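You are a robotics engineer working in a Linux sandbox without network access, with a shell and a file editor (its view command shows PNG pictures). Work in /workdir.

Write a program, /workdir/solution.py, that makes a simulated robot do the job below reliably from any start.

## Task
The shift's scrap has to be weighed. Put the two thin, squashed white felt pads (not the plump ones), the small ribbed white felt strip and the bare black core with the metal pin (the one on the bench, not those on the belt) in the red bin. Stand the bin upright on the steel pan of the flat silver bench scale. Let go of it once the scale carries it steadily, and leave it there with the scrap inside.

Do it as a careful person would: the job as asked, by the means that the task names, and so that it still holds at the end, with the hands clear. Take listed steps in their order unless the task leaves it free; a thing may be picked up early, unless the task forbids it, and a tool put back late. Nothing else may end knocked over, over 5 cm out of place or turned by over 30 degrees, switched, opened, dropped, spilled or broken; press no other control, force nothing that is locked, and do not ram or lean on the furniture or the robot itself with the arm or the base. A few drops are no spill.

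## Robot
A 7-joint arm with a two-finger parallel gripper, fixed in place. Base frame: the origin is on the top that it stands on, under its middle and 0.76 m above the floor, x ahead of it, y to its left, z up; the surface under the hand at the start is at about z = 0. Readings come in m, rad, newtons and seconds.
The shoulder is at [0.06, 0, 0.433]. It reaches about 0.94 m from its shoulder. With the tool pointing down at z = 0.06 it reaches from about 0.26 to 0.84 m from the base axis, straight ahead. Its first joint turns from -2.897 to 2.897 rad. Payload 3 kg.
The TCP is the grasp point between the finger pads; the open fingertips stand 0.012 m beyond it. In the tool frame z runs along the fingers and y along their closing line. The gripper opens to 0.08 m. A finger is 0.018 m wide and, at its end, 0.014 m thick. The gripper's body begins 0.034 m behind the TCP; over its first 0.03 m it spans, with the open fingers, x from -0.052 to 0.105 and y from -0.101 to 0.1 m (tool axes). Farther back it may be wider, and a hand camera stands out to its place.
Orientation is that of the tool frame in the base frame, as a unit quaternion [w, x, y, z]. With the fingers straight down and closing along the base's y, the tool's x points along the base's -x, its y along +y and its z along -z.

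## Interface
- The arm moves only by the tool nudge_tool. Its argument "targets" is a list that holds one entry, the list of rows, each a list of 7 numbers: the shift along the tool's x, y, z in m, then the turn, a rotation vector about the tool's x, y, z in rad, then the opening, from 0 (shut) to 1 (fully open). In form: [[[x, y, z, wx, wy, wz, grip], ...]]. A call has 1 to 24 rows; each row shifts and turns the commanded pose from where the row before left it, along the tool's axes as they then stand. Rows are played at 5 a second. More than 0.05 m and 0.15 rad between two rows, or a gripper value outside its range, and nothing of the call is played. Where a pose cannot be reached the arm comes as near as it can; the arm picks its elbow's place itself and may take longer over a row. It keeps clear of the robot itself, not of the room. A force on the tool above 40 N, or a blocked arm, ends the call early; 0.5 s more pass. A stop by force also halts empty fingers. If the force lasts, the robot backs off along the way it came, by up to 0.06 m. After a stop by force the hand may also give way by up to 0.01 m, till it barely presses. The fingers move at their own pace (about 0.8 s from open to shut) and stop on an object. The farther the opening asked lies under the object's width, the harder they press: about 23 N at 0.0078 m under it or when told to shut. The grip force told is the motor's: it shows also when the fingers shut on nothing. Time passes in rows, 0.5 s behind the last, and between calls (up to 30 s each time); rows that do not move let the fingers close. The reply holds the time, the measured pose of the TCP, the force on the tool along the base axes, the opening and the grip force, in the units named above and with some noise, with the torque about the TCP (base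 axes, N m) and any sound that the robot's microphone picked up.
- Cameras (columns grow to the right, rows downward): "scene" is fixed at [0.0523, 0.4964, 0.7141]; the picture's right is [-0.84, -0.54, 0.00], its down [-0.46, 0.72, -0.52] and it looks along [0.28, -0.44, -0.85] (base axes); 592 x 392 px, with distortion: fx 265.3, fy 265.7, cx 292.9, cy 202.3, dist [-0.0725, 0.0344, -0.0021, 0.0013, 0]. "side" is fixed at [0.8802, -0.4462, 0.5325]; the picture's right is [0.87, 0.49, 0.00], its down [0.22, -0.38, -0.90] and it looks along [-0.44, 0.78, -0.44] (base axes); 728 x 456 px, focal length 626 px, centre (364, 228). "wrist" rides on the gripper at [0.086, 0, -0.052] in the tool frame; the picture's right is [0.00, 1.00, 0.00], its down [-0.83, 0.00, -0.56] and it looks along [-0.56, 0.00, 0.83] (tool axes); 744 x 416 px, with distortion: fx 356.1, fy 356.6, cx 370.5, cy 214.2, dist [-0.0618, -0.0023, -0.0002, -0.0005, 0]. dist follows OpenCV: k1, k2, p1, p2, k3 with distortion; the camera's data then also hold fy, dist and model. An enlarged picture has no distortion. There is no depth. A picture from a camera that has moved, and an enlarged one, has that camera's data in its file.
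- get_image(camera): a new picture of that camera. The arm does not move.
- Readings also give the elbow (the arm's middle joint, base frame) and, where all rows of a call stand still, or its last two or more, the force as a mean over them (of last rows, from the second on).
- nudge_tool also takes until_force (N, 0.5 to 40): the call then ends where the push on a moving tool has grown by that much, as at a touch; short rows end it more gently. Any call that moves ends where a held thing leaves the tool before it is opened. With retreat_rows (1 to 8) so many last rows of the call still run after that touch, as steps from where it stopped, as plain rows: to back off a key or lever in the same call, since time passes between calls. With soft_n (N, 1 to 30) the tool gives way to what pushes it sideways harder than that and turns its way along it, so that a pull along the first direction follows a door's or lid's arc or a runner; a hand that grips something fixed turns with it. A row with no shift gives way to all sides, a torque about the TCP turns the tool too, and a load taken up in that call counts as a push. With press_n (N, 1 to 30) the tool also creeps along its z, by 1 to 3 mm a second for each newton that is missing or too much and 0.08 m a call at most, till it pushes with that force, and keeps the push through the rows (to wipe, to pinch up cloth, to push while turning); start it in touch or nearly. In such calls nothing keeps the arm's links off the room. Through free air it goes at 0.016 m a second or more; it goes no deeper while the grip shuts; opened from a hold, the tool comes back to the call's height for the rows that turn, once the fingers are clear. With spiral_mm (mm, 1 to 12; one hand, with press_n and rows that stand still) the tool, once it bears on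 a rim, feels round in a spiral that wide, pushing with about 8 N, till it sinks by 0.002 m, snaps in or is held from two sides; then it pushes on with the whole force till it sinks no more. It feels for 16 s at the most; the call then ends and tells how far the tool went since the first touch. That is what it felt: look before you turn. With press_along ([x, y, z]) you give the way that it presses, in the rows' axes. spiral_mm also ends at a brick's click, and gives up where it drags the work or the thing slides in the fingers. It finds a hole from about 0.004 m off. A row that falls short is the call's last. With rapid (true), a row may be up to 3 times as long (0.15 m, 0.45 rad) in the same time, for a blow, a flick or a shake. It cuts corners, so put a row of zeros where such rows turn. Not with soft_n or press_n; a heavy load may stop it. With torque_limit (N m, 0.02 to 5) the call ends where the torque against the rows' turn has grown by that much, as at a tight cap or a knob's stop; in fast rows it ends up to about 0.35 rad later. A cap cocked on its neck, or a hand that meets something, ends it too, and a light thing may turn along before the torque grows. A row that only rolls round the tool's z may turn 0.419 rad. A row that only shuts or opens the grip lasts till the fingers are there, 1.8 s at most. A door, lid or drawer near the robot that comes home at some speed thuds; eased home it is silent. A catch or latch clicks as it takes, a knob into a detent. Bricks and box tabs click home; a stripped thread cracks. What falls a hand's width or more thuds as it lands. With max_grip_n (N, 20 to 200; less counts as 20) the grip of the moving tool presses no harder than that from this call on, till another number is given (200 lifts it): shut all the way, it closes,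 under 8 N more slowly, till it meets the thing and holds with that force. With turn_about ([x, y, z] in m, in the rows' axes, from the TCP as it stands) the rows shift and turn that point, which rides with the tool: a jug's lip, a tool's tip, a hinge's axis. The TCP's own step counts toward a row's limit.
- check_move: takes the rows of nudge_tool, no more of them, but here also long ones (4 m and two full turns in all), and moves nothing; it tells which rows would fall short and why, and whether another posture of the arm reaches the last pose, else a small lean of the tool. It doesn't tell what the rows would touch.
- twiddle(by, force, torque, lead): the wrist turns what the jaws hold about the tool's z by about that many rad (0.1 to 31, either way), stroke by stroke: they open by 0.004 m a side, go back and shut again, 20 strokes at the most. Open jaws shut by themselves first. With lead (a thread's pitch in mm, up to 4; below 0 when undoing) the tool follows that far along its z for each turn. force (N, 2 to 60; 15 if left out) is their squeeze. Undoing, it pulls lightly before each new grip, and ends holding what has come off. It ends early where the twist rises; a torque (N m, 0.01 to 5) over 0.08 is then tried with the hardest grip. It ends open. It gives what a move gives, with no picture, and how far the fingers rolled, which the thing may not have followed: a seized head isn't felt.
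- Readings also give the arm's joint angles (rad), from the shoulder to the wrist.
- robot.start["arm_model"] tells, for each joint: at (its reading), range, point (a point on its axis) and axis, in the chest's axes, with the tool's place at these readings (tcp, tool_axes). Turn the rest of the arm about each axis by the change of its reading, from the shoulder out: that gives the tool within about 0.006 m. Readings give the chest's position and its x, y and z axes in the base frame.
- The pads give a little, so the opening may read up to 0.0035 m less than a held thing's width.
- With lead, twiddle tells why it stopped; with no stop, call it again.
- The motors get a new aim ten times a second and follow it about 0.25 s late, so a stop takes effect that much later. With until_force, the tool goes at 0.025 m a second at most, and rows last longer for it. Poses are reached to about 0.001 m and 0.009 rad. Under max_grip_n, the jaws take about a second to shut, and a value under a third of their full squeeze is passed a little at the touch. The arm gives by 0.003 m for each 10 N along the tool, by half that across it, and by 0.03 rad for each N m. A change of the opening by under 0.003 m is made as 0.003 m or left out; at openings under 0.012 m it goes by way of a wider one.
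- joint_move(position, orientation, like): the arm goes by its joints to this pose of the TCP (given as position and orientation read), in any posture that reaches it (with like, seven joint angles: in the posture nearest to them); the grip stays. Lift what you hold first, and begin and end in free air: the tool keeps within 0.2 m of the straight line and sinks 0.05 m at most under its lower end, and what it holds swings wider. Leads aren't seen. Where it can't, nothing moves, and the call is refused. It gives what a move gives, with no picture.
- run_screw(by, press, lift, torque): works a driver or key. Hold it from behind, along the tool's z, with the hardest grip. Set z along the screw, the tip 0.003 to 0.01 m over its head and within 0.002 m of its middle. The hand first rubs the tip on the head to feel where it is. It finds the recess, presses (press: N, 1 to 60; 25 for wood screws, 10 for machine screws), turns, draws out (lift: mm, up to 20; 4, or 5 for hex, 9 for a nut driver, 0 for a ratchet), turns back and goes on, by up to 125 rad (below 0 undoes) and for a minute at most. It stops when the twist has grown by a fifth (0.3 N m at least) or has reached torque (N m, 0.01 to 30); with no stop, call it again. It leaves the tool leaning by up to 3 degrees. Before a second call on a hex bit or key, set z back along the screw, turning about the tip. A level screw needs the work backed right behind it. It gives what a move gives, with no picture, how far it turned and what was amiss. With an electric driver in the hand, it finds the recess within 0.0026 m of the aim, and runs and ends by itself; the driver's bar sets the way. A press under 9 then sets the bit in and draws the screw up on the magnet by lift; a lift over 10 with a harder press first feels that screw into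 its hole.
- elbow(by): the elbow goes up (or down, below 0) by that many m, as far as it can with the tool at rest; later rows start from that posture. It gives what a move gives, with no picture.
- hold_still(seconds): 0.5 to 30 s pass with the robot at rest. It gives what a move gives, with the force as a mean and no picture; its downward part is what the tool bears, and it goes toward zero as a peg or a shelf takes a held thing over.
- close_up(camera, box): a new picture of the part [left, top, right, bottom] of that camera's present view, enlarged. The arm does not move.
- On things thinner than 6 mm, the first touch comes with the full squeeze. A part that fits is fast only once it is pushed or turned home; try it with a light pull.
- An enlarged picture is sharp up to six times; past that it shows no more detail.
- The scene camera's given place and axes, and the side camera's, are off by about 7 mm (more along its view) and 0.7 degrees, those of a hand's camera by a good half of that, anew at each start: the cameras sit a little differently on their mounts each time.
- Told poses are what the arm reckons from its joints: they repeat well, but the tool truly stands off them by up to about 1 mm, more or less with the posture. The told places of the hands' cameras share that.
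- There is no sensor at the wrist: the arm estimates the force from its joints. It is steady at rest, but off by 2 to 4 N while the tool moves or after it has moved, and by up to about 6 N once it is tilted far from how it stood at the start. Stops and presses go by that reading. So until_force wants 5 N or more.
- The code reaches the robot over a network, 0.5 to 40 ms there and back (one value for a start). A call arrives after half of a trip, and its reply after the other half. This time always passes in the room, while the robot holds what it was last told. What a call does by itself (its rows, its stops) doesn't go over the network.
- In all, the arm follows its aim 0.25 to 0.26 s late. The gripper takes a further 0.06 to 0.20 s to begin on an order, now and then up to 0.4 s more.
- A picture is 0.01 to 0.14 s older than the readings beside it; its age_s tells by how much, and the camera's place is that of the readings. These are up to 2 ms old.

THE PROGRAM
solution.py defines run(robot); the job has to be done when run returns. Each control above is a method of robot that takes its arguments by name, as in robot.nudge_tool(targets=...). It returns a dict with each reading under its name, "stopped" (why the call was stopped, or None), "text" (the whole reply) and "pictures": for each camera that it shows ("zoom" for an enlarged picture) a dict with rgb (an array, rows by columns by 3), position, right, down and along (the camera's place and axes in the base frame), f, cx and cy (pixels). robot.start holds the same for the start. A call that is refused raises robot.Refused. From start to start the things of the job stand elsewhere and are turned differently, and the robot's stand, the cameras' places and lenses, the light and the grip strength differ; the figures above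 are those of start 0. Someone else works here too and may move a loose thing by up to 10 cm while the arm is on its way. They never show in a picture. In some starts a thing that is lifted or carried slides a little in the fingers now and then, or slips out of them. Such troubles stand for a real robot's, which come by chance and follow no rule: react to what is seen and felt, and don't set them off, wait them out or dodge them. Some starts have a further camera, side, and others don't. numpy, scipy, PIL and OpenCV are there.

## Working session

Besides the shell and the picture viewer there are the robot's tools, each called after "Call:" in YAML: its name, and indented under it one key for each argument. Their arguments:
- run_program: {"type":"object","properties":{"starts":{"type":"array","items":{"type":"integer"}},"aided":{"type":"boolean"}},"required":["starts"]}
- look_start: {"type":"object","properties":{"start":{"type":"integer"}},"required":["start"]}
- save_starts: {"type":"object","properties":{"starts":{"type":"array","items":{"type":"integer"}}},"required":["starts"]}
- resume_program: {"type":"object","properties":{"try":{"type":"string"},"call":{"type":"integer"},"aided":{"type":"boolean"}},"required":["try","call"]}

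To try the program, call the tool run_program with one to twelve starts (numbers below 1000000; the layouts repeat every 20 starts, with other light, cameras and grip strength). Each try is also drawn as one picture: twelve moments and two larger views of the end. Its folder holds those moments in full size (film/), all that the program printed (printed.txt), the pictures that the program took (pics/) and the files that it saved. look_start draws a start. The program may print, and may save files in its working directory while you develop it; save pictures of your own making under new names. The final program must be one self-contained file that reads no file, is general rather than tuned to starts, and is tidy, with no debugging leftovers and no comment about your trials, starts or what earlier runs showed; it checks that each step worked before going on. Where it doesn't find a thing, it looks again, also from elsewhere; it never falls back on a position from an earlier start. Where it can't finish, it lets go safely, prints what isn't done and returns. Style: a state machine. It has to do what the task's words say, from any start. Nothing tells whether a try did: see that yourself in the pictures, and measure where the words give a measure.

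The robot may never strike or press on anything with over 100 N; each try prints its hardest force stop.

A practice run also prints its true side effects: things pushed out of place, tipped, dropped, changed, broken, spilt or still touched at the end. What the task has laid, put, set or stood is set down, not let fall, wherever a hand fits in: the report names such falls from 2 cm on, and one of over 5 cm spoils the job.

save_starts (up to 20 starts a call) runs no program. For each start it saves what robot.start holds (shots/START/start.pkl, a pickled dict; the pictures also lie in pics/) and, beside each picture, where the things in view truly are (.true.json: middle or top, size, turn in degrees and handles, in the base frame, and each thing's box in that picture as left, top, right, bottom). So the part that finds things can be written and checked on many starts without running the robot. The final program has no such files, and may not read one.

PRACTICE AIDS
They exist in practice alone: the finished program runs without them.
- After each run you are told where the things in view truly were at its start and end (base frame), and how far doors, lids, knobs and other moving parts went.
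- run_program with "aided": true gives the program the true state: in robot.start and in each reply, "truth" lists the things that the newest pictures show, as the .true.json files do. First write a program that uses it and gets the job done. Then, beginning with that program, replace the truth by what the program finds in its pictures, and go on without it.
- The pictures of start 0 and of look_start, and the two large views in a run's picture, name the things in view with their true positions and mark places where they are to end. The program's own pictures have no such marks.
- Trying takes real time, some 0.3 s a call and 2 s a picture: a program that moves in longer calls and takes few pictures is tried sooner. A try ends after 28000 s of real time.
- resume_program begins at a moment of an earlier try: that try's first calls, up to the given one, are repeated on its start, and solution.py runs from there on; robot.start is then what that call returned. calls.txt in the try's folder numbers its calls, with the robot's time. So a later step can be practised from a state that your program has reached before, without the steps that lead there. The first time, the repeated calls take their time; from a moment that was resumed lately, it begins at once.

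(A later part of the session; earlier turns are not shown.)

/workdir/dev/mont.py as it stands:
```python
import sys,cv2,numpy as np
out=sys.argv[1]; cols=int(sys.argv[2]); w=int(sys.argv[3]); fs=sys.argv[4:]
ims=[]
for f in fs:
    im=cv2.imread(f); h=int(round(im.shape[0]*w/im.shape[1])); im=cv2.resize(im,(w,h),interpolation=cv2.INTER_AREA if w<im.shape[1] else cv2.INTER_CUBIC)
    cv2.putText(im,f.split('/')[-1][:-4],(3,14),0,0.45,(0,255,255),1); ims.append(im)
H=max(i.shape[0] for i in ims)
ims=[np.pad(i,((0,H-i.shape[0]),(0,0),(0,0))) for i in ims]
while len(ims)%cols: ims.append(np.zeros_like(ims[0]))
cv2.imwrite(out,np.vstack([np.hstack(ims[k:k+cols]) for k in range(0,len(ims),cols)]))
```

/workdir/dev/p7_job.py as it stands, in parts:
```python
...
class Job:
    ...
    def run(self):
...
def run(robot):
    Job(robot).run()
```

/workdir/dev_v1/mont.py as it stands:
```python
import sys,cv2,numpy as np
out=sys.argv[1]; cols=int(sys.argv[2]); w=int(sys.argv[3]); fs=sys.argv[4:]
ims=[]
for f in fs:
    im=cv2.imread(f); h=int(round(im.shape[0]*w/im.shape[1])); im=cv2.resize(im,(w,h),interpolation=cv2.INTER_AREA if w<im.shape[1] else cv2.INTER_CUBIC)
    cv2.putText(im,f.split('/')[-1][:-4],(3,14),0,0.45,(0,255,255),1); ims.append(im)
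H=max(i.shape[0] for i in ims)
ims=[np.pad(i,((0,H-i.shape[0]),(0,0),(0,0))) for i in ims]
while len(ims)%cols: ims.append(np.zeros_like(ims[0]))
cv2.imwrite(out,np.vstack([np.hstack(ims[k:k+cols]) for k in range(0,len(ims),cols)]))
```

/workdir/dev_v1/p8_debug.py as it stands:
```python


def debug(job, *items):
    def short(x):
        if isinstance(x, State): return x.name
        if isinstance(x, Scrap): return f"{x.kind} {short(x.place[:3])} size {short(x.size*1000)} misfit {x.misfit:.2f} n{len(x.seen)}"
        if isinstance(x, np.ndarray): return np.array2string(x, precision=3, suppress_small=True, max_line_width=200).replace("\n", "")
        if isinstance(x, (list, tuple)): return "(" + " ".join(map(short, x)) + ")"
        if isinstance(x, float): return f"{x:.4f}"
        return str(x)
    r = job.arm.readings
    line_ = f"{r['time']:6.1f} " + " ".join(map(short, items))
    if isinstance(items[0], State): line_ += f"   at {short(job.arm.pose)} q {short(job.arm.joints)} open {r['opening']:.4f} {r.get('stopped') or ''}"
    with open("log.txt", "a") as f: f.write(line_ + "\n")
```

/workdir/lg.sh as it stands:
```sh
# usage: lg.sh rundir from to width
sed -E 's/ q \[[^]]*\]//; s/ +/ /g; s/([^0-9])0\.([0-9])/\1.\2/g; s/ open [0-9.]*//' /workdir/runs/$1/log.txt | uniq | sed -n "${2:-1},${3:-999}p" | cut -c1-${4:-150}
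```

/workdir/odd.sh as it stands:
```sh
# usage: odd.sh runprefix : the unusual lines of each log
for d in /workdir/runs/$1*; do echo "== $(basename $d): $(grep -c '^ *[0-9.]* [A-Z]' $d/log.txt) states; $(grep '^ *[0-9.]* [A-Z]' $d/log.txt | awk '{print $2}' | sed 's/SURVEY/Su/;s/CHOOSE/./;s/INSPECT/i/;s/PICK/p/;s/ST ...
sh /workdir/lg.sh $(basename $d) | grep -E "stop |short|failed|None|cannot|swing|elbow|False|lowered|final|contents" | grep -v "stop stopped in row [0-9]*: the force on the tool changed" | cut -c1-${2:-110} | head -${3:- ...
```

```bash
cd /workdir && sh odd.sh 013; sh lg.sh 013_start59 1 999 140 | head -150
```

```text
== 013_start41: 40 states; Su IPS . i p SE . i p i p IPS . i p i p s . i p SE IPS . c fs g k h d v 
 2.0 swing True
 38.2 stop stopped in row 1: the held thing left the tool; the commanded pose is [-0. 0. .001]
 71.3 stop stopped in row 1: the held thing left the tool; the commanded pose is [-0. .001 -0. ]
 77.8 stop stopped in row 1: the held thing left the tool; the commanded pose is [ 0. 0. -0.]
 77.8 closed False .0092 2.8000
 117.0 stop stopped in row 1: the held thing left the tool; the commanded pose is [0. 0. 0.]
 118.1 stop stopped in row 1: the held thing left the tool; the commanded pose is [-0. 0. -0.]
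 160.5 stop stopped in row 1: the held thing left the tool; the commanded pose is [-0. 0. -0.]
 197.9 closed False .0080 .1000
 243.0 contents {'felt': 3, 'core': 1}
 268.0 lowered True .0331 (-2.1000 -1.4000 -1.2000)
 277.4 final END [-.013 -.004] 1.5291
== 013_start42: 29 states; Su . i p SE IPS IPS IPS IPS . c fs g k h d v 
 2.4 swing True
 42.2 closed False .0058 .0000
 66.4 stop stopped in row 1: the held thing left the tool; the commanded pose is [-0. -0. -0.]
 100.2 stop stopped in row 1: the held thing left the tool; the commanded pose is [ 0. -0. -0.]
 132.3 stop stopped in row 1: the held thing left the tool; the commanded pose is [ 0. .001 -.001]
 182.5 contents {'felt': 2, 'core': 1}
 187.6 contents {'felt': 2, 'core': 1}
 191.4 contents {'felt': 1, 'core': 1}
 214.2 lowered True -.0008 (-.2000 .2000 -1.3000)
 225.0 final END [-.004 .003] -1.5672
== 013_start43: 27 states; Su IPS FB s IPS IPS IPS . c fs g k h d v 
 2.9 swing True
 38.4 stop stopped in row 1: the held thing left the tool; the commanded pose is [0. 0. .001]
 43.0 confirm bin None
 116.0 stop stopped in row 1: the held thing left the tool; the commanded pose is [-0. 0. -0.]
 164.3 contents {'felt': 2, 'core': 1}
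 168.7 contents {'felt': 2, 'core': 1}
 177.4 contents {'felt': 2, 'core': 1}
 201.6 lowered True .0007 (-1.3000 .2000 -.6000)
 211.1 final END [-.003 -.003] -1.5611
== 013_start44: 30 states; Su IPS SE IPS IPS IPS IPS . c fs g k h d v 
 1.4 swing True
 39.4 stop stopped in row 1: the held thing left the tool; the commanded pose is [ .225 .265 -.136]
 39.4 travel failed 8 ((.5115 [[ .299 .302 .155 7.405 .175 -.349] [ .299 .302 .035 7.405 .175 -.349]]))
 63.3 stop stopped in row 1: the held thing left the tool; the commanded pose is [-.001 0. -0. ]
 64.5 stop stopped in row 1: the held thing left the tool; the commanded pose is [-0. -0. 0.]
 95.8 stop stopped in row 1: the held thing left the tool; the commanded pose is [-0. -0. -0.]
 128.2 stop stopped in row 1: the held thing left the tool; the commanded pose is [-0. 0. .001]
 179.1 contents {'felt': 2, 'core': 1}
 184.2 contents {'felt': 2, 'core': 1}
 187.9 contents {'felt': 2, 'core': 1}
 210.2 lowered True .0000 (-1.5000 1.4000 -.8000)
 219.7 final END [-0. -.003] -1.5578
== 013_start45: 28 states; Su IPS IPS IPS s SE c IPS . c fs g k h d v 
 1.2 swing True
 35.8 stop stopped in row 1: the held thing left the tool; the commanded pose is [-0. -0. -.001]
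 37.8 stop stopped in row 1: the held thing left the tool; the commanded pose is [-0. 0. 0.]
 69.5 stop stopped in row 1: the held thing left the tool; the commanded pose is [ 0. .001 -0. ]
 110.3 stop stopped in row 1: the held thing left the tool; the commanded pose is [-0. 0. -.001]
 110.3 line_up None 8
 128.8 contents {'felt': 3, 'core': 0}
 133.9 contents {'felt': 3, 'core': 0}
 137.5 contents {'felt': 3, 'core': 0}
 174.4 contents {'felt': 1, 'core': 1}
 178.9 contents {'felt': 1, 'core': 1}
 178.9 elbow .2318
 183.7 contents {'felt': 1, 'core': 1}
 203.9 lowered True .0002 (-2.0000 .6000 -1.2000)
== 013_start59: 44 states; Su IPS . i p SE . i p . i p p . i p SE IPS . i p IPS . Su . Su . Su . fs g k h d v 
 3.8 swing True
 39.2 stop stopped in row 1: the held thing left the tool; the commanded pose is [ 0. 0. -0.]
 84.7 closed False .0079 .1000
 98.1 travel failed 0 ()
 110.9 line_up None 0
 110.9 travel failed 0 ()
 145.6 closed False .0079 .0000
 169.7 stop stopped in row 1: the held thing left the tool; the commanded pose is [ 0. .001 -.001]
 193.9 travel failed 0 ()
 233.7 swing True
 247.1 swing True
 255.8 find_bin None
 260.0 swing True
 273.4 find_bin None
 .0 SURVEY at [ .151 .003 .497 -.022 .688 .008]
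 3.8 swing True
 18.2 find_bin [ .202 -.233 -.066 0. ]
 18.2 find_scale [ .173 -.602 2.355 0. ]
 18.2 CHOOSE at [-.051 -.321 .44 -1.904 .384 0. ]
 18.2 cand (f[ .36 -.69] f[ .34 -.82] f[ .6 -.56] c[ .48 -.57]) {'felt': 3, 'core': 1}
 18.2 INSPECT at [-.051 -.321 .44 -1.904 .384 0. ]
 27.6 sight felt [ .358 -.688 1.537] size [31.5 28.1 12.1] mis .21 n3
 27.6 PICK at [ .294 -.667 .122 -.349 -.262 0. ]
 31.4 sight felt [ .358 -.689 1.536] size [31.8 29.3 11.4] mis .33 n3
 32.7 line_up (.0006 [[ .358 -.689 .015 4.678 0. 0. ]]) 8
 39.2 stop stopped in row 1: the held thing left the tool; the commanded pose is [ 0. 0. -0.]
 39.2 closed True .0245 2.9000
 39.2 STOW at [ .358 -.689 .015 -1.602 .003 0. ]
 44.0 confirm bin [-.001 0. .001]
 45.5 line_up (.6866 [[ .206 -.186 .035 5.88 .175 -.349]]) 8
 55.0 CHOOSE at [ .206 -.186 .155 -.404 .175 -.349]
 55.0 cand (f[ .34 -.82] f[ .6 -.56] c[ .48 -.56]) {'felt': 2, 'core': 1}
 55.0 INSPECT at [ .206 -.186 .155 -.404 .175 -.349]
 61.7 sight felt [ .338 -.816 1.375] size [28.2 29.7 12.4] mis .08 n3
 61.7 PICK at [ .283 -.773 .122 -.698 -.262 0. ]
 68.1 sight felt [ .336 -.816 1.391] size [28.7 30.3 12. ] mis .11 n3
 70.4 line_up (2.5229 [[ .322 -.798 .018 1.391 .663 0. ]]) 7
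 84.7 closed False .0079 .1000
 88.5 SEARCH at [ .331 -.75 .081 1.391 .663 0. ]
 90.9 cand (f[ .34 -.82] f[ .6 -.56] c[ .48 -.56]) {'felt': 2, 'core': 1}
 90.9 CHOOSE at [ .34 -.795 .277 1.396 .524 0. ]
 90.9 cand (f[ .34 -.82] f[ .6 -.56] c[ .48 -.56]) {'felt': 2, 'core': 1}
 90.9 INSPECT at [ .34 -.795 .277 1.396 .524 0. ]
 98.1 sight felt [ .318 -.821 1.329] size [27.5 27. 13.9] mis .47 n1
 98.1 PICK at [ .283 -.771 .122 -.698 -.262 0. ]
 98.1 travel failed 0 ()
 98.1 CHOOSE at [ .283 -.771 .122 -.698 -.262 0. ]
 98.1 cand (f[ .34 -.82] f[ .6 -.56] c[ .48 -.56]) {'felt': 2, 'core': 1}
 98.1 INSPECT at [ .283 -.771 .122 -.698 -.262 0. ]
 103.3 sight felt [ .317 -.819 1.327] size [27.3 26.8 14. ] mis .51 n2
 103.3 PICK at [ .283 -.771 .122 -.698 -.262 0. ]
 110.9 sight felt [ .316 -.823 1.324] size [28.5 30.1 11. ] mis .16 n3
 110.9 line_up None 0
 110.9 PICK at [ .315 -.754 .081 1.746 .663 0. ]
 110.9 travel failed 0 ()
 110.9 CHOOSE at [ .315 -.754 .081 1.746 .663 0. ]
 110.9 cand (f[ .32 -.82] f[ .6 -.56] c[ .48 -.56]) {'felt': 2, 'core': 1}
 110.9 INSPECT at [ .315 -.754 .081 1.746 .663 0. ]
 121.8 sight felt [ .319 -.821 1.32 ] size [28.5 30.3 10.5] mis .22 n3
 121.8 PICK at [ .263 -.778 .122 -.698 -.262 0. ]
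 128.9 sight felt [ .318 -.822 1.331] size [28.6 30.5 10.2] mis .28 n3
 131.5 line_up (2.5228 [[ .297 -.81 .018 1.54 .663 0. ]]) 8
 145.6 closed False .0079 .0000
 149.1 SEARCH at [ .299 -.761 .081 1.54 .663 0. ]
 151.6 cand (f[ .6 -.56] c[ .48 -.56] f[ .29 -.84]) {'felt': 2, 'core': 1}
 151.6 CHOOSE at [ .314 -.8 .277 1.745 .524 0. ]
 151.6 cand (f[ .6 -.56] c[ .48 -.56] f[ .29 -.84]) {'felt': 2, 'core': 1}
 151.6 INSPECT at [ .314 -.8 .277 1.745 .524 0. ]
 156.3 sight felt [ .6 -.558 2.347] size [21.7 29.6 9.5] mis .14 n3
 156.3 PICK at [ .546 -.605 .122 .698 -.262 0. ]
 160.8 sight felt [ .601 -.56 .79 ] size [31.6 20.2 12.3] mis .41 n3
 162.1 line_up (.3622 [[ .601 -.56 .016 2.36 .175 0. ]]) 8
 169.7 stop stopped in row 1: the held thing left the tool; the commanded pose is [ 0. .001 -.001]
 169.7 closed True .0238 3.6000
 169.7 STOW at [ .601 -.559 .015 2.361 .172 -.003]
 177.8 confirm bin [ 0. -0. .003]
 179.1 line_up (.7793 [[ .168 -.265 .036 5.795 .175 .384]]) 8
 188.0 CHOOSE at [ .168 -.265 .155 -.488 .175 .384]
 188.0 cand (c[ .48 -.56] f[ .29 -.84]) {'felt': 1, 'core': 1}
 188.0 INSPECT at [ .168 -.265 .155 -.488 .175 .384]
 193.9 sight felt [ .297 -.834 1.315] size [28.7 31.4 9.5] mis .42 n2
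 193.9 PICK at [ .24 -.791 .122 -.698 -.262 0. ]
 193.9 travel failed 0 ()
 193.9 CHOOSE at [ .24 -.791 .122 -.698 -.262 0. ]
 193.9 cand (c[ .48 -.56]) {'felt': 1, 'core': 1}
 193.9 INSPECT at [ .24 -.791 .122 -.698 -.262 0. ]
 198.9 sight core [ .473 -.568 5.666] size [28. 42. 19.] mis .81 n2
 198.9 PICK at [ .424 -.511 .122 -.698 -.262 0. ]
 203.6 sight core [ .466 -.564 5.461] size [28. 42. 19.] mis .34 n3
 205.5 line_up (.1600 [[ .466 -.564 .015 10.173 0. 0. ]]) 8
 212.2 closed True .0252 18.4000
 212.2 STOW at [ .466 -.564 .015 -2.393 0. 0. ]
 217.9 confirm bin [-.001 0. -0. ]
 219.2 line_up (1.5149 [[ .198 -.265 .036 6.144 .175 .349]]) 8
 228.3 CHOOSE at [ .198 -.265 .155 -.139 .175 .349]
 228.3 cand () {'felt': 1, 'core': 0}
 228.3 SURVEY at [ .198 -.265 .155 -.139 .175 .349]
 233.7 swing True
 242.3 find_bin [ .204 -.231 -.055 0. ]
 242.3 find_scale [ .177 -.601 2.364 0. ]
 242.3 CHOOSE at [.382 .161 .44 .463 .175 0. ]
 242.3 cand () {'felt': 1, 'core': 0}
 242.3 SURVEY at [.382 .161 .44 .463 .175 0. ]
 247.1 swing True
 255.8 find_bin None
 255.8 find_scale [ .177 -.601 2.36 0. ]
 255.8 CHOOSE at [-.175 -.441 .44 -2.061 .262 0. ]
 255.8 cand () {'felt': 1, 'core': 0}
 255.8 SURVEY at [-.175 -.441 .44 -2.061 .262 0. ]
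 260.0 swing True
 273.4 find_bin None
 273.4 find_scale [ .178 -.603 2.357 0. ]
 273.4 CHOOSE at [-.004 .354 .44 1.75 .175 0. ]
 273.4 cand () {'felt': 1, 'core': 0}
 273.4 FIND_SCALE at [-.004 .354 .44 1.75 .175 0. ]
 285.0 find_scale [ .177 -.601 2.355 0. ]
 285.0 GRIP_BIN at [ .182 -.622 .329 -1.396 .524 0. ]
 288.8 confirm bin [-.002 -.004 -.009]
 289.8 line_up (.2972 [[ .275 -.24 .059 -1.635 0. 0. ] [ .215 -.563 .077 -.787 0. 0. ]]) 8
 295.7 CARRY_BIN at [ .275 -.24 .059 -1.635 0. 0. ]
 300.3 CHECK_SCALE at [ .184 -.593 .109 -.787 0. 0. ]
 300.3 confirm scale [-.001 .001 .005]
 301.2 SET_BIN_DOWN at [ .214 -.562 .109 -.787 0. 0. ]
 303.7 stop stopped in row 10: the force on the tool changed by as much as was ask [-0. 0. .02]
 305.2 stop stopped in row 5: the force on the tool changed by as much as was aske [ .001 -0. .018]
 306.0 lowered True .0071 (1.1000 .2000 -2.5000)
 309.0 steady (.4000 .3000 -2.9000)
 312.8 VERIFY at [ .213 -.562 .164 -.789 -.002 -.001]
 315.4 find_bin [ .159 -.611 .78 .018]
 315.4 confirm scale [ .001 0. -.009]
 315.4 final END [.004 .002] 1.5707
```

```bash
cd /workdir; cat dev/p8_debug.py; cat dev/pics_at.py; cat dev/data.py | head -40
```

```text
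# ---- development only
import pickle as _pickle
_J = [None]
def _short(x):
    if isinstance(x, State): return x.name
    if isinstance(x, Scrap): return f"{x.kind} {_short(x.place[:3])} size {np.round(x.size*1000,1)} mis {x.misfit:.2f} n{len(x.seen)}{'' if not x.seen or x.seen[0].whole else ' part'}"
    if isinstance(x, np.ndarray): return np.array2string(x, precision=3, suppress_small=True, max_line_width=300).replace("\n", "")
    if isinstance(x, (list, tuple)): return "(" + " ".join(map(_short, x)) + ")"
    if isinstance(x, float): return f"{x:.4f}"
    return str(x)
def _log(*items):
    with open("log.txt", "a") as f: f.write(f"{_J[0].arm.readings['time']:6.1f} " + " ".join(map(_short, items)) + "\n")
def _wrap(owner, name, before=None, after=None):
    inner = getattr(owner, name) if isinstance(owner, type) else owner[name]
    def outer(*a, **k):
        if before: before(*a, **k)
        r = inner(*a, **k)
        if after: after(r, *a, **k)
        return r
    if isinstance(owner, type): setattr(owner, name, outer)
    else: owner[name] = outer
for _s in State:
    if _s is not State.END:
        _wrap(Job, _s.name.lower(), before=lambda job, _s=_s: _log(_s, "at", job.arm.pose, "q", job.arm.joints, f"open {job.arm.opening:.4f}"))
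class _Spy:
    def __init__(self, robot): self._r, self._n, self._last = robot, 0, {}
    def __getattr__(self, name): return getattr(self._r, name)
    def get_image(self, **k):
        r = self._r.get_image(**k); job = _J[0]; self._n += 1
        with open("shots.pkl", "ab") as f:
            _pickle.dump(dict(n=self._n, time=job.arm.readings["time"], truth=r.get("truth"), pose=job.arm.measured, opening=job.arm.opening, load=job.load, mount=job.mount, bin=job.scene.bin, scale=job.scene.scale, holding_bin=job.bin_grip is not None), f)
        return r
def _init(job, robot): _J[0] = job
_wrap(Job, "__init__", before=_init)
_wrap(Job, "sight_piece", after=lambda r, *a: _log("  sight", r))
_wrap(Job, "candidates", after=lambda r, job: _log("  cand", [f"{p.kind[0]}{p.place[:2].round(2)}" for p in job.scene.pieces], job.missing))
_wrap(Job, "line_up", after=lambda r, job, moves: _log("  line_up", None if r is None else ([c for c, m in moves if m is r][0], r[1:]), len(moves)))
_wrap(Job, "feel_in", after=lambda r, job, pose: r > 0.003 and _log("  short", r))
_wrap(Job, "travel", after=lambda r, job, planner, moves, *a, **k: r or _log("  travel failed", len(moves), moves[:1]))
_wrap(Job, "swing_high", after=lambda r, job, pose: _log("  swing", r))
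_wrap(Job, "lower_bin", after=lambda r, job, h: _log("  lowered", r, job.arm.measured[2] - h, job.arm.readings["ft_force"]))
_wrap(Job, "wait_till_steady", after=lambda r, job: _log("  steady", job.arm.readings["ft_force"]))
_wrap(Job, "verify", after=lambda r, job: _log("  final", r, local(job.scene.bin, job.scene.scale) - PAN_MIDDLE[:2], wrap(job.scene.bin[2] - job.scene.scale[2], np.pi)))
_wrap(Arm, "close_on", after=lambda r, arm, w: _log("  closed", r, arm.opening, arm.squeeze))
_wrap(Arm, "can_follow", after=lambda r, *a: r or _log("  cannot follow"))
_el = lambda arm: abs(heading(np.arctan2(arm.pose[1], arm.pose[0]) + np.pi / 2) @ arm.readings["elbow"][:2])
_wrap(Arm, "raise_elbow", before=lambda arm: _el(arm) > 0.17 and _log("  elbow", _el(arm)), after=lambda r, arm: _el(arm) > 0.17 and _log("  elbow still", _el(arm)))
_wrap(Arm, "settle", after=lambda r, arm, reply, aim: r or _log("  stop", str(reply["stopped"])[:70], arm.measured[:3] - aim[:3]))
_wrap(globals(), "confirm", after=lambda r, solids, outlines, place, slack: _log("  confirm", "bin" if solids is BIN else "scale", None if r is None else (r - place)[:3]))
_wrap(globals(), "contents", after=lambda r, *a: _log("  contents", r))
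_wrap(globals(), "find_bin", after=lambda r, *a: _log("  find_bin", r))
_wrap(globals(), "find_scale", after=lambda r, *a: _log("  find_scale", r))
def run(robot):
    Job(_Spy(robot)).run()
# usage: pics_at.py rundir t0 t1 [cols width] -> /tmp/m.png
import sys,glob,subprocess
d='/workdir/runs/'+sys.argv[1]; t0,t1=map(float,sys.argv[2:4])
calls=[l.split() for l in open(d+'/calls.txt')]
times=[float(c[1]) for c in calls if len(c)>3 and c[3]=='get_image']
files=sorted(glob.glob(d+'/pics/*_wrist.png'))[1:]
if len(files)!=len(times): print('mismatch',len(files),len(times))
sel=[(t,f) for t,f in zip(times,files) if t0<=t<=t1]
print([(t,f[-13:-10]) for t,f in sel])
subprocess.run(['python','/workdir/dev/mont.py','/tmp/m.png',*(sys.argv[4:6] or ['3','500']),*[f for _,f in sel]])
import glob,json,pickle,cv2,numpy as np,re
def load_pic(png):
    c=json.load(open(png[:-4]+'.json'))
    for k in ('position','right','down','along','dist'):
        if k in c: c[k]=np.array(c[k],float)
    c['rgb']=cv2.imread(png)[:,:,::-1].copy(); c['file']=png
    return c
def truth(start):
    T={}
    for f in glob.glob(f'/workdir/shots/{start%20}/pics/*.true.json'):
        for t in json.load(open(f))['things']:
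            T[(t['name'],tuple(np.round(t.get('centre',t.get('top')),2)))]=t
    out={}
    for (n,_),t in T.items(): out.setdefault(n,[]).append(t)
    pan=out['bench scale pan'][0]; y=np.radians(pan['yaw'])
    out['scale']=np.r_[np.array(pan['top'][:2])-0.018*np.array([-np.sin(y),np.cos(y)]),y]
    b=out['reject bin'][0]; out['bin']=np.r_[b['centre'][:2],np.radians(b['yaw'])]
    return out
def runs(pattern):
    for d in sorted(glob.glob(f'/workdir/runs/{pattern}')):
        yield int(re.search(r'start(\d+)',d).group(1)),d
def wrist(d): return [load_pic(p) for p in sorted(glob.glob(d+'/pics/*_wrist.png'))]
def start_of(n): return pickle.load(open(f'/workdir/shots/{n%20}/start.pkl','rb'))
```

```bash
cd /workdir && sh lg.sh 013_start41 1 999 140 | grep -v CHOOSE | grep -v cand | head -120
```

```text
 .0 SURVEY at [ .386 -.405 .33 -.002 0. 0. ]
 2.0 swing True
 16.7 find_bin [.37 .102 2.638 0. ]
 16.7 find_scale [ .503 -.247 3.15 0. ]
 16.7 INSPECT at [ .345 -.186 .44 -.579 .384 0. ]
 25.5 sight felt [ .77 .078 -.012] size [22.2 28.2 9.6] mis .32 n3
 25.5 PICK at [ .735 .018 .122 1.047 -.262 0. ]
 29.0 sight felt [ .77 .079 -.005] size [23. 29.3 9. ] mis .34 n3
 30.3 line_up (.0003 [[ .77 .079 .015 -.005 0. 0. ]]) 8
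 38.2 stop stopped in row 1: the held thing left the tool; the commanded pose is [-0. 0. .001]
 38.2 closed True .0197 9.9000
 38.2 STOW at [ .77 .079 .015 -.006 .002 0. ]
 43.9 confirm bin [ .001 0. -.002]
 45.4 line_up (.5669 [[ .345 .062 .035 8.565 .175 -.349]]) 8
 54.7 INSPECT at [ .345 .062 .155 2.282 .175 -.349]
 59.0 sight felt [ .692 -.184 .75 ] size [30.6 24.4 11.9] mis .52 n3
 59.0 PICK at [ .727 -.245 .122 2.094 -.262 0. ]
 63.1 sight felt [ .692 -.184 -.815] size [31.1 28.5 11.2] mis .20 n3
 64.3 line_up (.1503 [[ .692 -.184 .015 .756 0. 0. ]]) 8
 71.3 stop stopped in row 1: the held thing left the tool; the commanded pose is [-0. .001 -0. ]
 77.8 stop stopped in row 1: the held thing left the tool; the commanded pose is [ 0. 0. -0.]
 77.8 closed False .0092 2.8000
 81.6 SEARCH at [ .692 -.184 .095 .756 0. -0. ]
 84.3 INSPECT at [ .708 -.17 .277 .698 .524 0. ]
 89.0 sight felt [ .69 -.176 2.317] size [30.6 28.2 13. ] mis .17 n3
 89.0 PICK at [ .638 -.23 .122 .698 -.262 0. ]
 93.5 sight felt [ .679 -.183 2.335] size [30.3 33.3 4.8] mis 1.18 n2
 93.5 INSPECT at [ .69 -.176 .095 2.317 0. 0. ]
 97.3 sight felt [ .693 -.194 .763] size [22.7 26.8 28.9] mis 1.54 n2
 97.3 PICK at [ .644 -.243 .122 1.047 -.262 0. ]
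 99.6 sight felt [ .684 -.191 1.045] size [19.4 15.2 40.8] mis 1.73 n3
 99.6 INSPECT at [ .693 -.194 .095 .763 0. 0. ]
 104.5 sight felt [ .767 -.29 2.184] size [27.1 28.8 11.5] mis .23 n3
 104.5 PICK at [ .712 -.335 .122 .698 -.262 0. ]
 108.7 sight felt [ .766 -.29 2.191] size [27.9 29.8 11.2] mis .12 n3
 110.0 line_up (.0248 [[ .766 -.29 .015 2.191 0. 0. ]]) 8
 117.0 stop stopped in row 1: the held thing left the tool; the commanded pose is [0. 0. 0.]
 118.1 stop stopped in row 1: the held thing left the tool; the commanded pose is [-0. 0. -0.]
 119.5 closed True .0216 8.4000
 119.5 STOW at [ .766 -.289 .015 2.19 .001 .003]
 127.3 confirm bin [-.001 -0. .002]
 128.9 line_up (.7198 [[ .352 .142 .035 6.298 .175 -.349]]) 8
 138.4 INSPECT at [ .352 .142 .155 .015 .175 -.349]
 142.9 sight felt [ .691 -.196 .737] size [18.8 26.3 33.8] mis 1.14 n2
 142.9 PICK at [ .64 -.228 .122 .698 -.262 0. ]
 145.2 sight felt [ .677 -.2 -.917] size [12.4 .2 65.1] mis 5.35 n3
 145.2 INSPECT at [ .691 -.196 .095 .737 0. 0. ]
 148.8 sight felt [ .687 -.188 2.334] size [11.8 27.8 30.4] mis .07 n2
 148.8 PICK at [ .689 -.269 .122 1.745 -.262 0. ]
 152.1 sight felt [ .687 -.189 2.335] size [11.6 28.4 30.4] mis .10 n2
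 153.4 line_up (.0001 [[ .687 -.189 .015 2.335 0. 0. ]]) 8
 160.5 stop stopped in row 1: the held thing left the tool; the commanded pose is [-0. 0. -0.]
 160.5 closed True .0232 3.2000
 160.5 STOW at [ .687 -.189 .015 2.333 -.005 .002]
 164.4 confirm bin [ .002 -0. -.006]
 165.7 line_up (.7353 [[ .389 .043 .036 2.715 .175 -.384]]) 8
 174.8 INSPECT at [ .389 .043 .155 2.715 .175 -.384]
 178.9 sight core [ .676 -.021 -.121] size [28. 42. 19.] mis .61 n3
 178.9 PICK at [ .748 -.027 .122 2.793 -.262 0. ]
 183.0 sight core [ .679 -.016 -.034] size [28. 42. 19.] mis .49 n3
 184.5 line_up (.1535 [[ .679 -.016 .015 1.537 0. 0. ]]) 8
 197.9 closed False .0080 .1000
 201.7 SEARCH at [ .679 -.016 .095 1.537 0. 0. ]
 204.4 INSPECT at [.683 .006 .277 1.396 .524 0. ]
 208.3 sight core [.598 0. .944] size [28. 42. 19.] mis .81 n2
 208.3 PICK at [ .557 -.066 .122 1.047 -.262 0. ]
 212.9 sight core [ .592 -.003 .704] size [28. 42. 19.] mis .51 n3
 214.9 line_up (.1616 [[ .592 -.003 .015 2.275 0. 0. ]]) 8
 222.0 closed True .0255 3.0000
 222.0 STOW at [ .592 -.003 .015 2.275 0. 0. ]
 229.7 confirm bin [-.001 0. .006]
 231.2 line_up (1.0327 [[ .385 .139 .036 5.775 .175 -.384]]) 8
 240.3 COUNT at [ .385 .139 .155 -.508 .175 -.384]
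 243.0 find_bin [.368 .101 2.629 0. ]
 243.0 contents {'felt': 3, 'core': 1}
 243.0 FIND_SCALE at [ .383 .088 .361 -.698 .524 0. ]
 246.3 find_scale [ .5 -.25 3.142 0. ]
 246.3 GRIP_BIN at [ .503 -.27 .329 -1.396 .524 0. ]
 253.2 confirm bin [ 0. -.003 .003]
 254.4 line_up (.0516 [[ .431 .063 .059 7.345 0. 0. ] [ .501 -.34 .077 6.284 0. 0. ]]) 8
 260.4 CARRY_BIN at [.431 .063 .059 1.061 0. 0. ]
 263.6 CHECK_SCALE at [ .5 -.297 .109 .001 0. 0. ]
 263.6 confirm scale [ .005 -.009 .05 ]
 264.7 SET_BIN_DOWN at [ .506 -.349 .109 .001 0. 0. ]
 265.8 stop stopped in row 3: the force on the tool changed by as much as was aske [-0. 0. .045]
 267.3 stop stopped in row 5: the force on the tool changed by as much as was aske [0. 0. .023]
 268.0 lowered True .0331 (-2.1000 -1.4000 -1.2000)
 271.1 steady (-2.4000 -2.8000 -1.3000)
 274.9 VERIFY at [ .506 -.349 .19 0. 0. 0. ]
 277.4 find_bin [ .516 -.274 1.572 .018]
 277.4 confirm scale [-.003 -.002 -.008]
 277.4 final END [-.013 -.004] 1.5291
```

```bash
cd /workdir && ls runs/013_start41; awk '$2>63 && $2<82' runs/013_start41/calls.txt | cut -c1-220; awk '$2>254 && $2<276' runs/013_start41/calls.txt | cut -c1-200; python dev/pics_at.py 013_start41 252 280 2 700
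```

```text
calls.txt
film
film.png
log.txt
pics
printed.txt
shots.pkl
solution.py
43 63.1 s nudge_tool
44 63.1 s get_image
45 63.6 s check_move
46 64.3 s nudge_tool
47 65.5 s nudge_tool
48 69.2 s nudge_tool
49 70.2 s nudge_tool
50 71.3 s nudge_tool
51 72.5 s nudge_tool
52 73.8 s nudge_tool
53 74.5 s nudge_tool
54 75.8 s nudge_tool
55 76.5 s nudge_tool
56 77.8 s nudge_tool
57 79.0 s nudge_tool
58 80.5 s nudge_tool
59 81.6 s nudge_tool
60 81.8 s check_move
185 254.4 s nudge_tool
186 255.5 s nudge_tool
187 259.3 s nudge_tool
188 260.4 s nudge_tool
189 260.5 s check_move
190 263.6 s nudge_tool
191 263.7 s get_image
192 264.7 s nudge_tool
193 265.8 s nudge_tool
194 267.3 s nudge_tool
195 268.0 s nudge_tool
196 269.6 s hold_still
197 271.1 s hold_still
198 272.2 s nudge_tool
199 273.8 s nudge_tool
200 274.9 s nudge_tool
201 275.1 s check_move
[(253.3, '213'), (263.7, '222'), (277.5, '235')]
```

View /tmp/m.png

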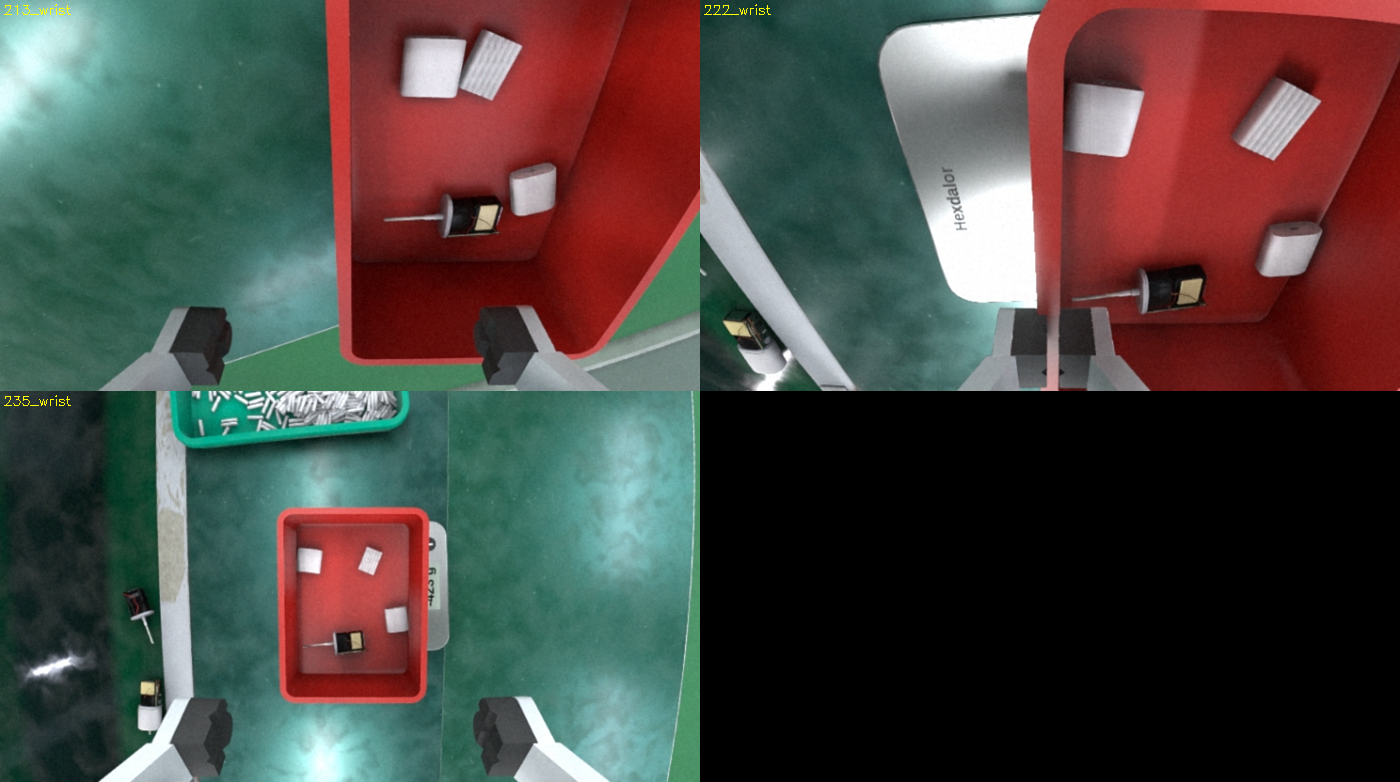

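```bash
cd /workdir && python - <<'E'
import cv2
a=cv2.imread('runs/013_start41/pics/235_wrist.png')[120:290,420:500]
a=cv2.rotate(cv2.resize(a,None,fx=5,fy=5,interpolation=cv2.INTER_CUBIC),cv2.ROTATE_90_CLOCKWISE)
cv2.imwrite('/tmp/z.png',a)
E
ls runs/013_start41/film; cat runs/013_start41/printed.txt
```

```text
00_0s.png
01_21s.png
02_44s.png
03_64s.png
04_82s.png
05_100s.png
06_117s.png
07_143s.png
08_171s.png
09_204s.png
10_243s.png
11_278s.png
```

View /tmp/z.png

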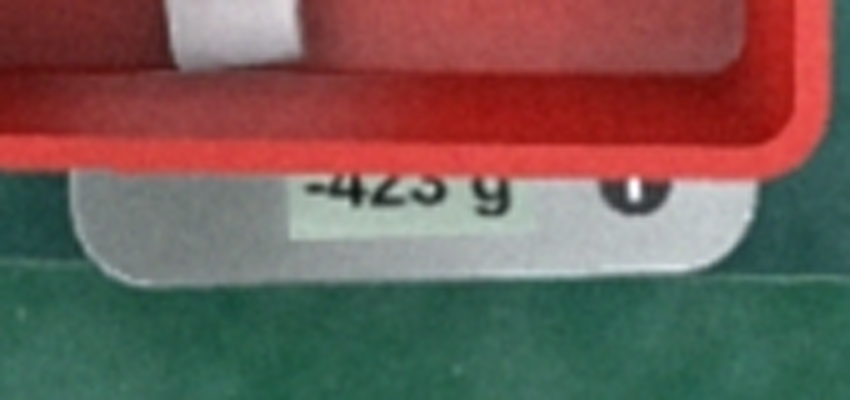

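View /workdir/runs/013_start41/film.png

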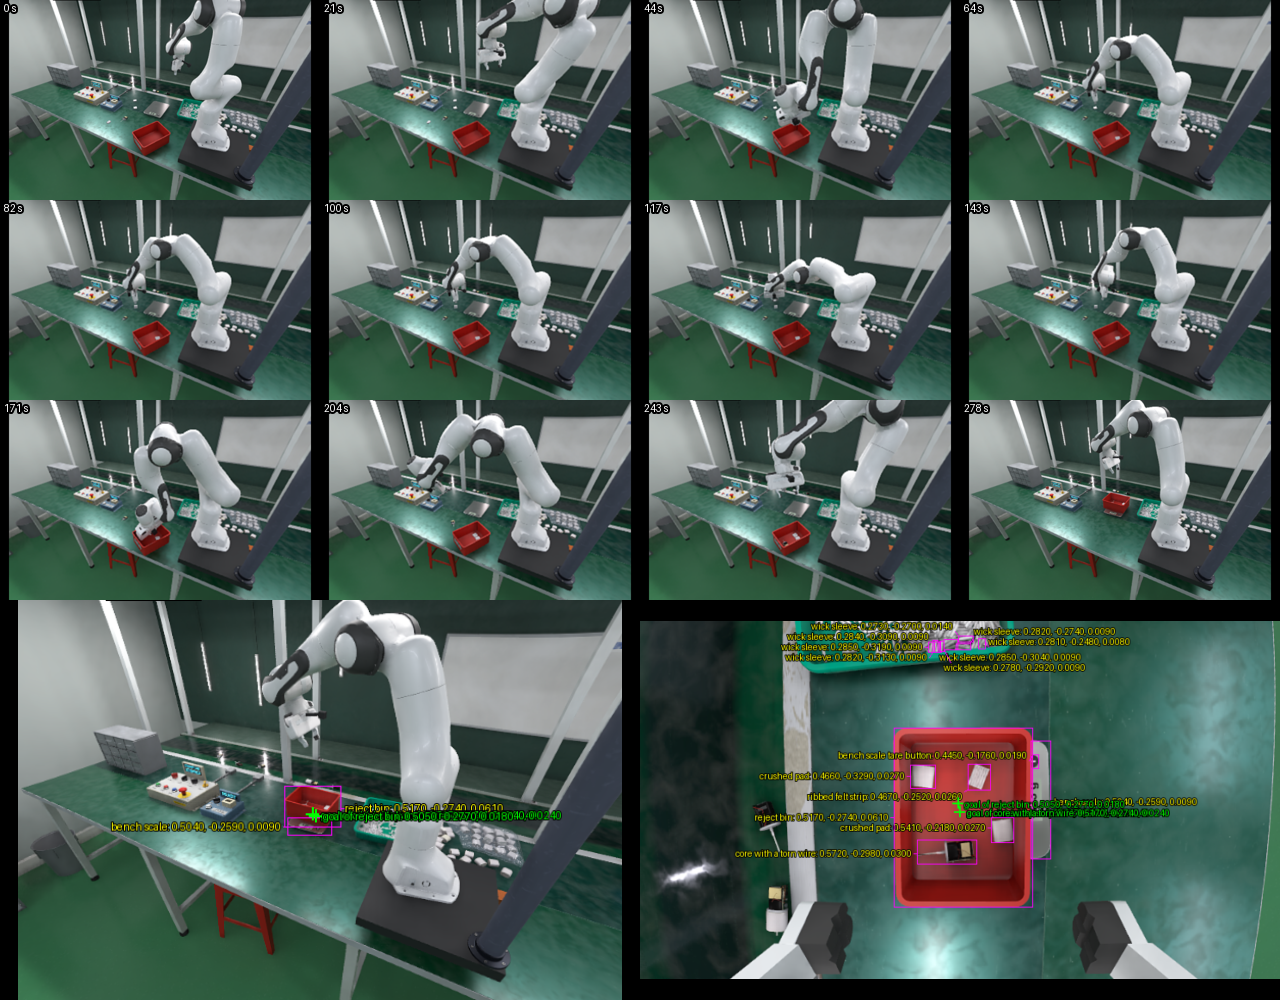

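```bash
cd /workdir && cat > dev/pics_of.py <<'E'
# usage: pics_of.py 'runglob' STATE [offset cols width] -> /tmp/m.png : first picture taken in that state
import sys,glob,subprocess,shutil,os
out=[]
os.makedirs('/tmp/sel',exist_ok=True)
for d in sorted(sum((glob.glob('/workdir/runs/'+g) for g in sys.argv[1].split(',')),[])):
    calls=[l.split() for l in open(d+'/calls.txt')]
    times=[float(c[1]) for c in calls if len(c)>3 and c[3]=='get_image']
    files=sorted(glob.glob(d+'/pics/*_wrist.png'))[1:]
    for l in open(d+'/log.txt'):
        w=l.split()
        if len(w)>1 and w[1]==sys.argv[2]:
            t=float(w[0]); sel=[f for tt,f in zip(times,files) if tt>=t-0.01]
            k=int(sys.argv[3]) if len(sys.argv)>3 else 0
            if len(sel)>k:
                o=f'/tmp/sel/{os.path.basename(d)[:3]}_{d.split("start")[1]}_{int(t)}.png'; shutil.copy(sel[k],o); out.append(o)
subprocess.run(['python','/workdir/dev/mont.py','/tmp/m.png',*(sys.argv[4:6] or ['3','500']),*out])
print(len(out))
E
python dev/pics_of.py '013*,010*' CHECK_SCALE 0 3 500; grep -h lowered runs/010*/log.txt runs/013*/log.txt
```

```text
10
  44.2   lowered True 0.0007 (0.3000 0.7000 -0.3000)
 229.6   lowered True 0.0006 (0.0000 -1.8000 -1.0000)
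 189.2   lowered True -0.0009 (-0.6000 -0.8000 -2.2000)
 265.3   lowered True -0.0025 (0.0000 1.6000 -2.1000)
 204.0   lowered True -0.0003 (-1.8000 1.2000 -1.4000)
 268.0   lowered True 0.0331 (-2.1000 -1.4000 -1.2000)
 214.2   lowered True -0.0008 (-0.2000 0.2000 -1.3000)
 201.6   lowered True 0.0007 (-1.3000 0.2000 -0.6000)
 210.2   lowered True 0.0000 (-1.5000 1.4000 -0.8000)
 203.9   lowered True 0.0002 (-2.0000 0.6000 -1.2000)
 306.0   lowered True 0.0071 (1.1000 0.2000 -2.5000)
```

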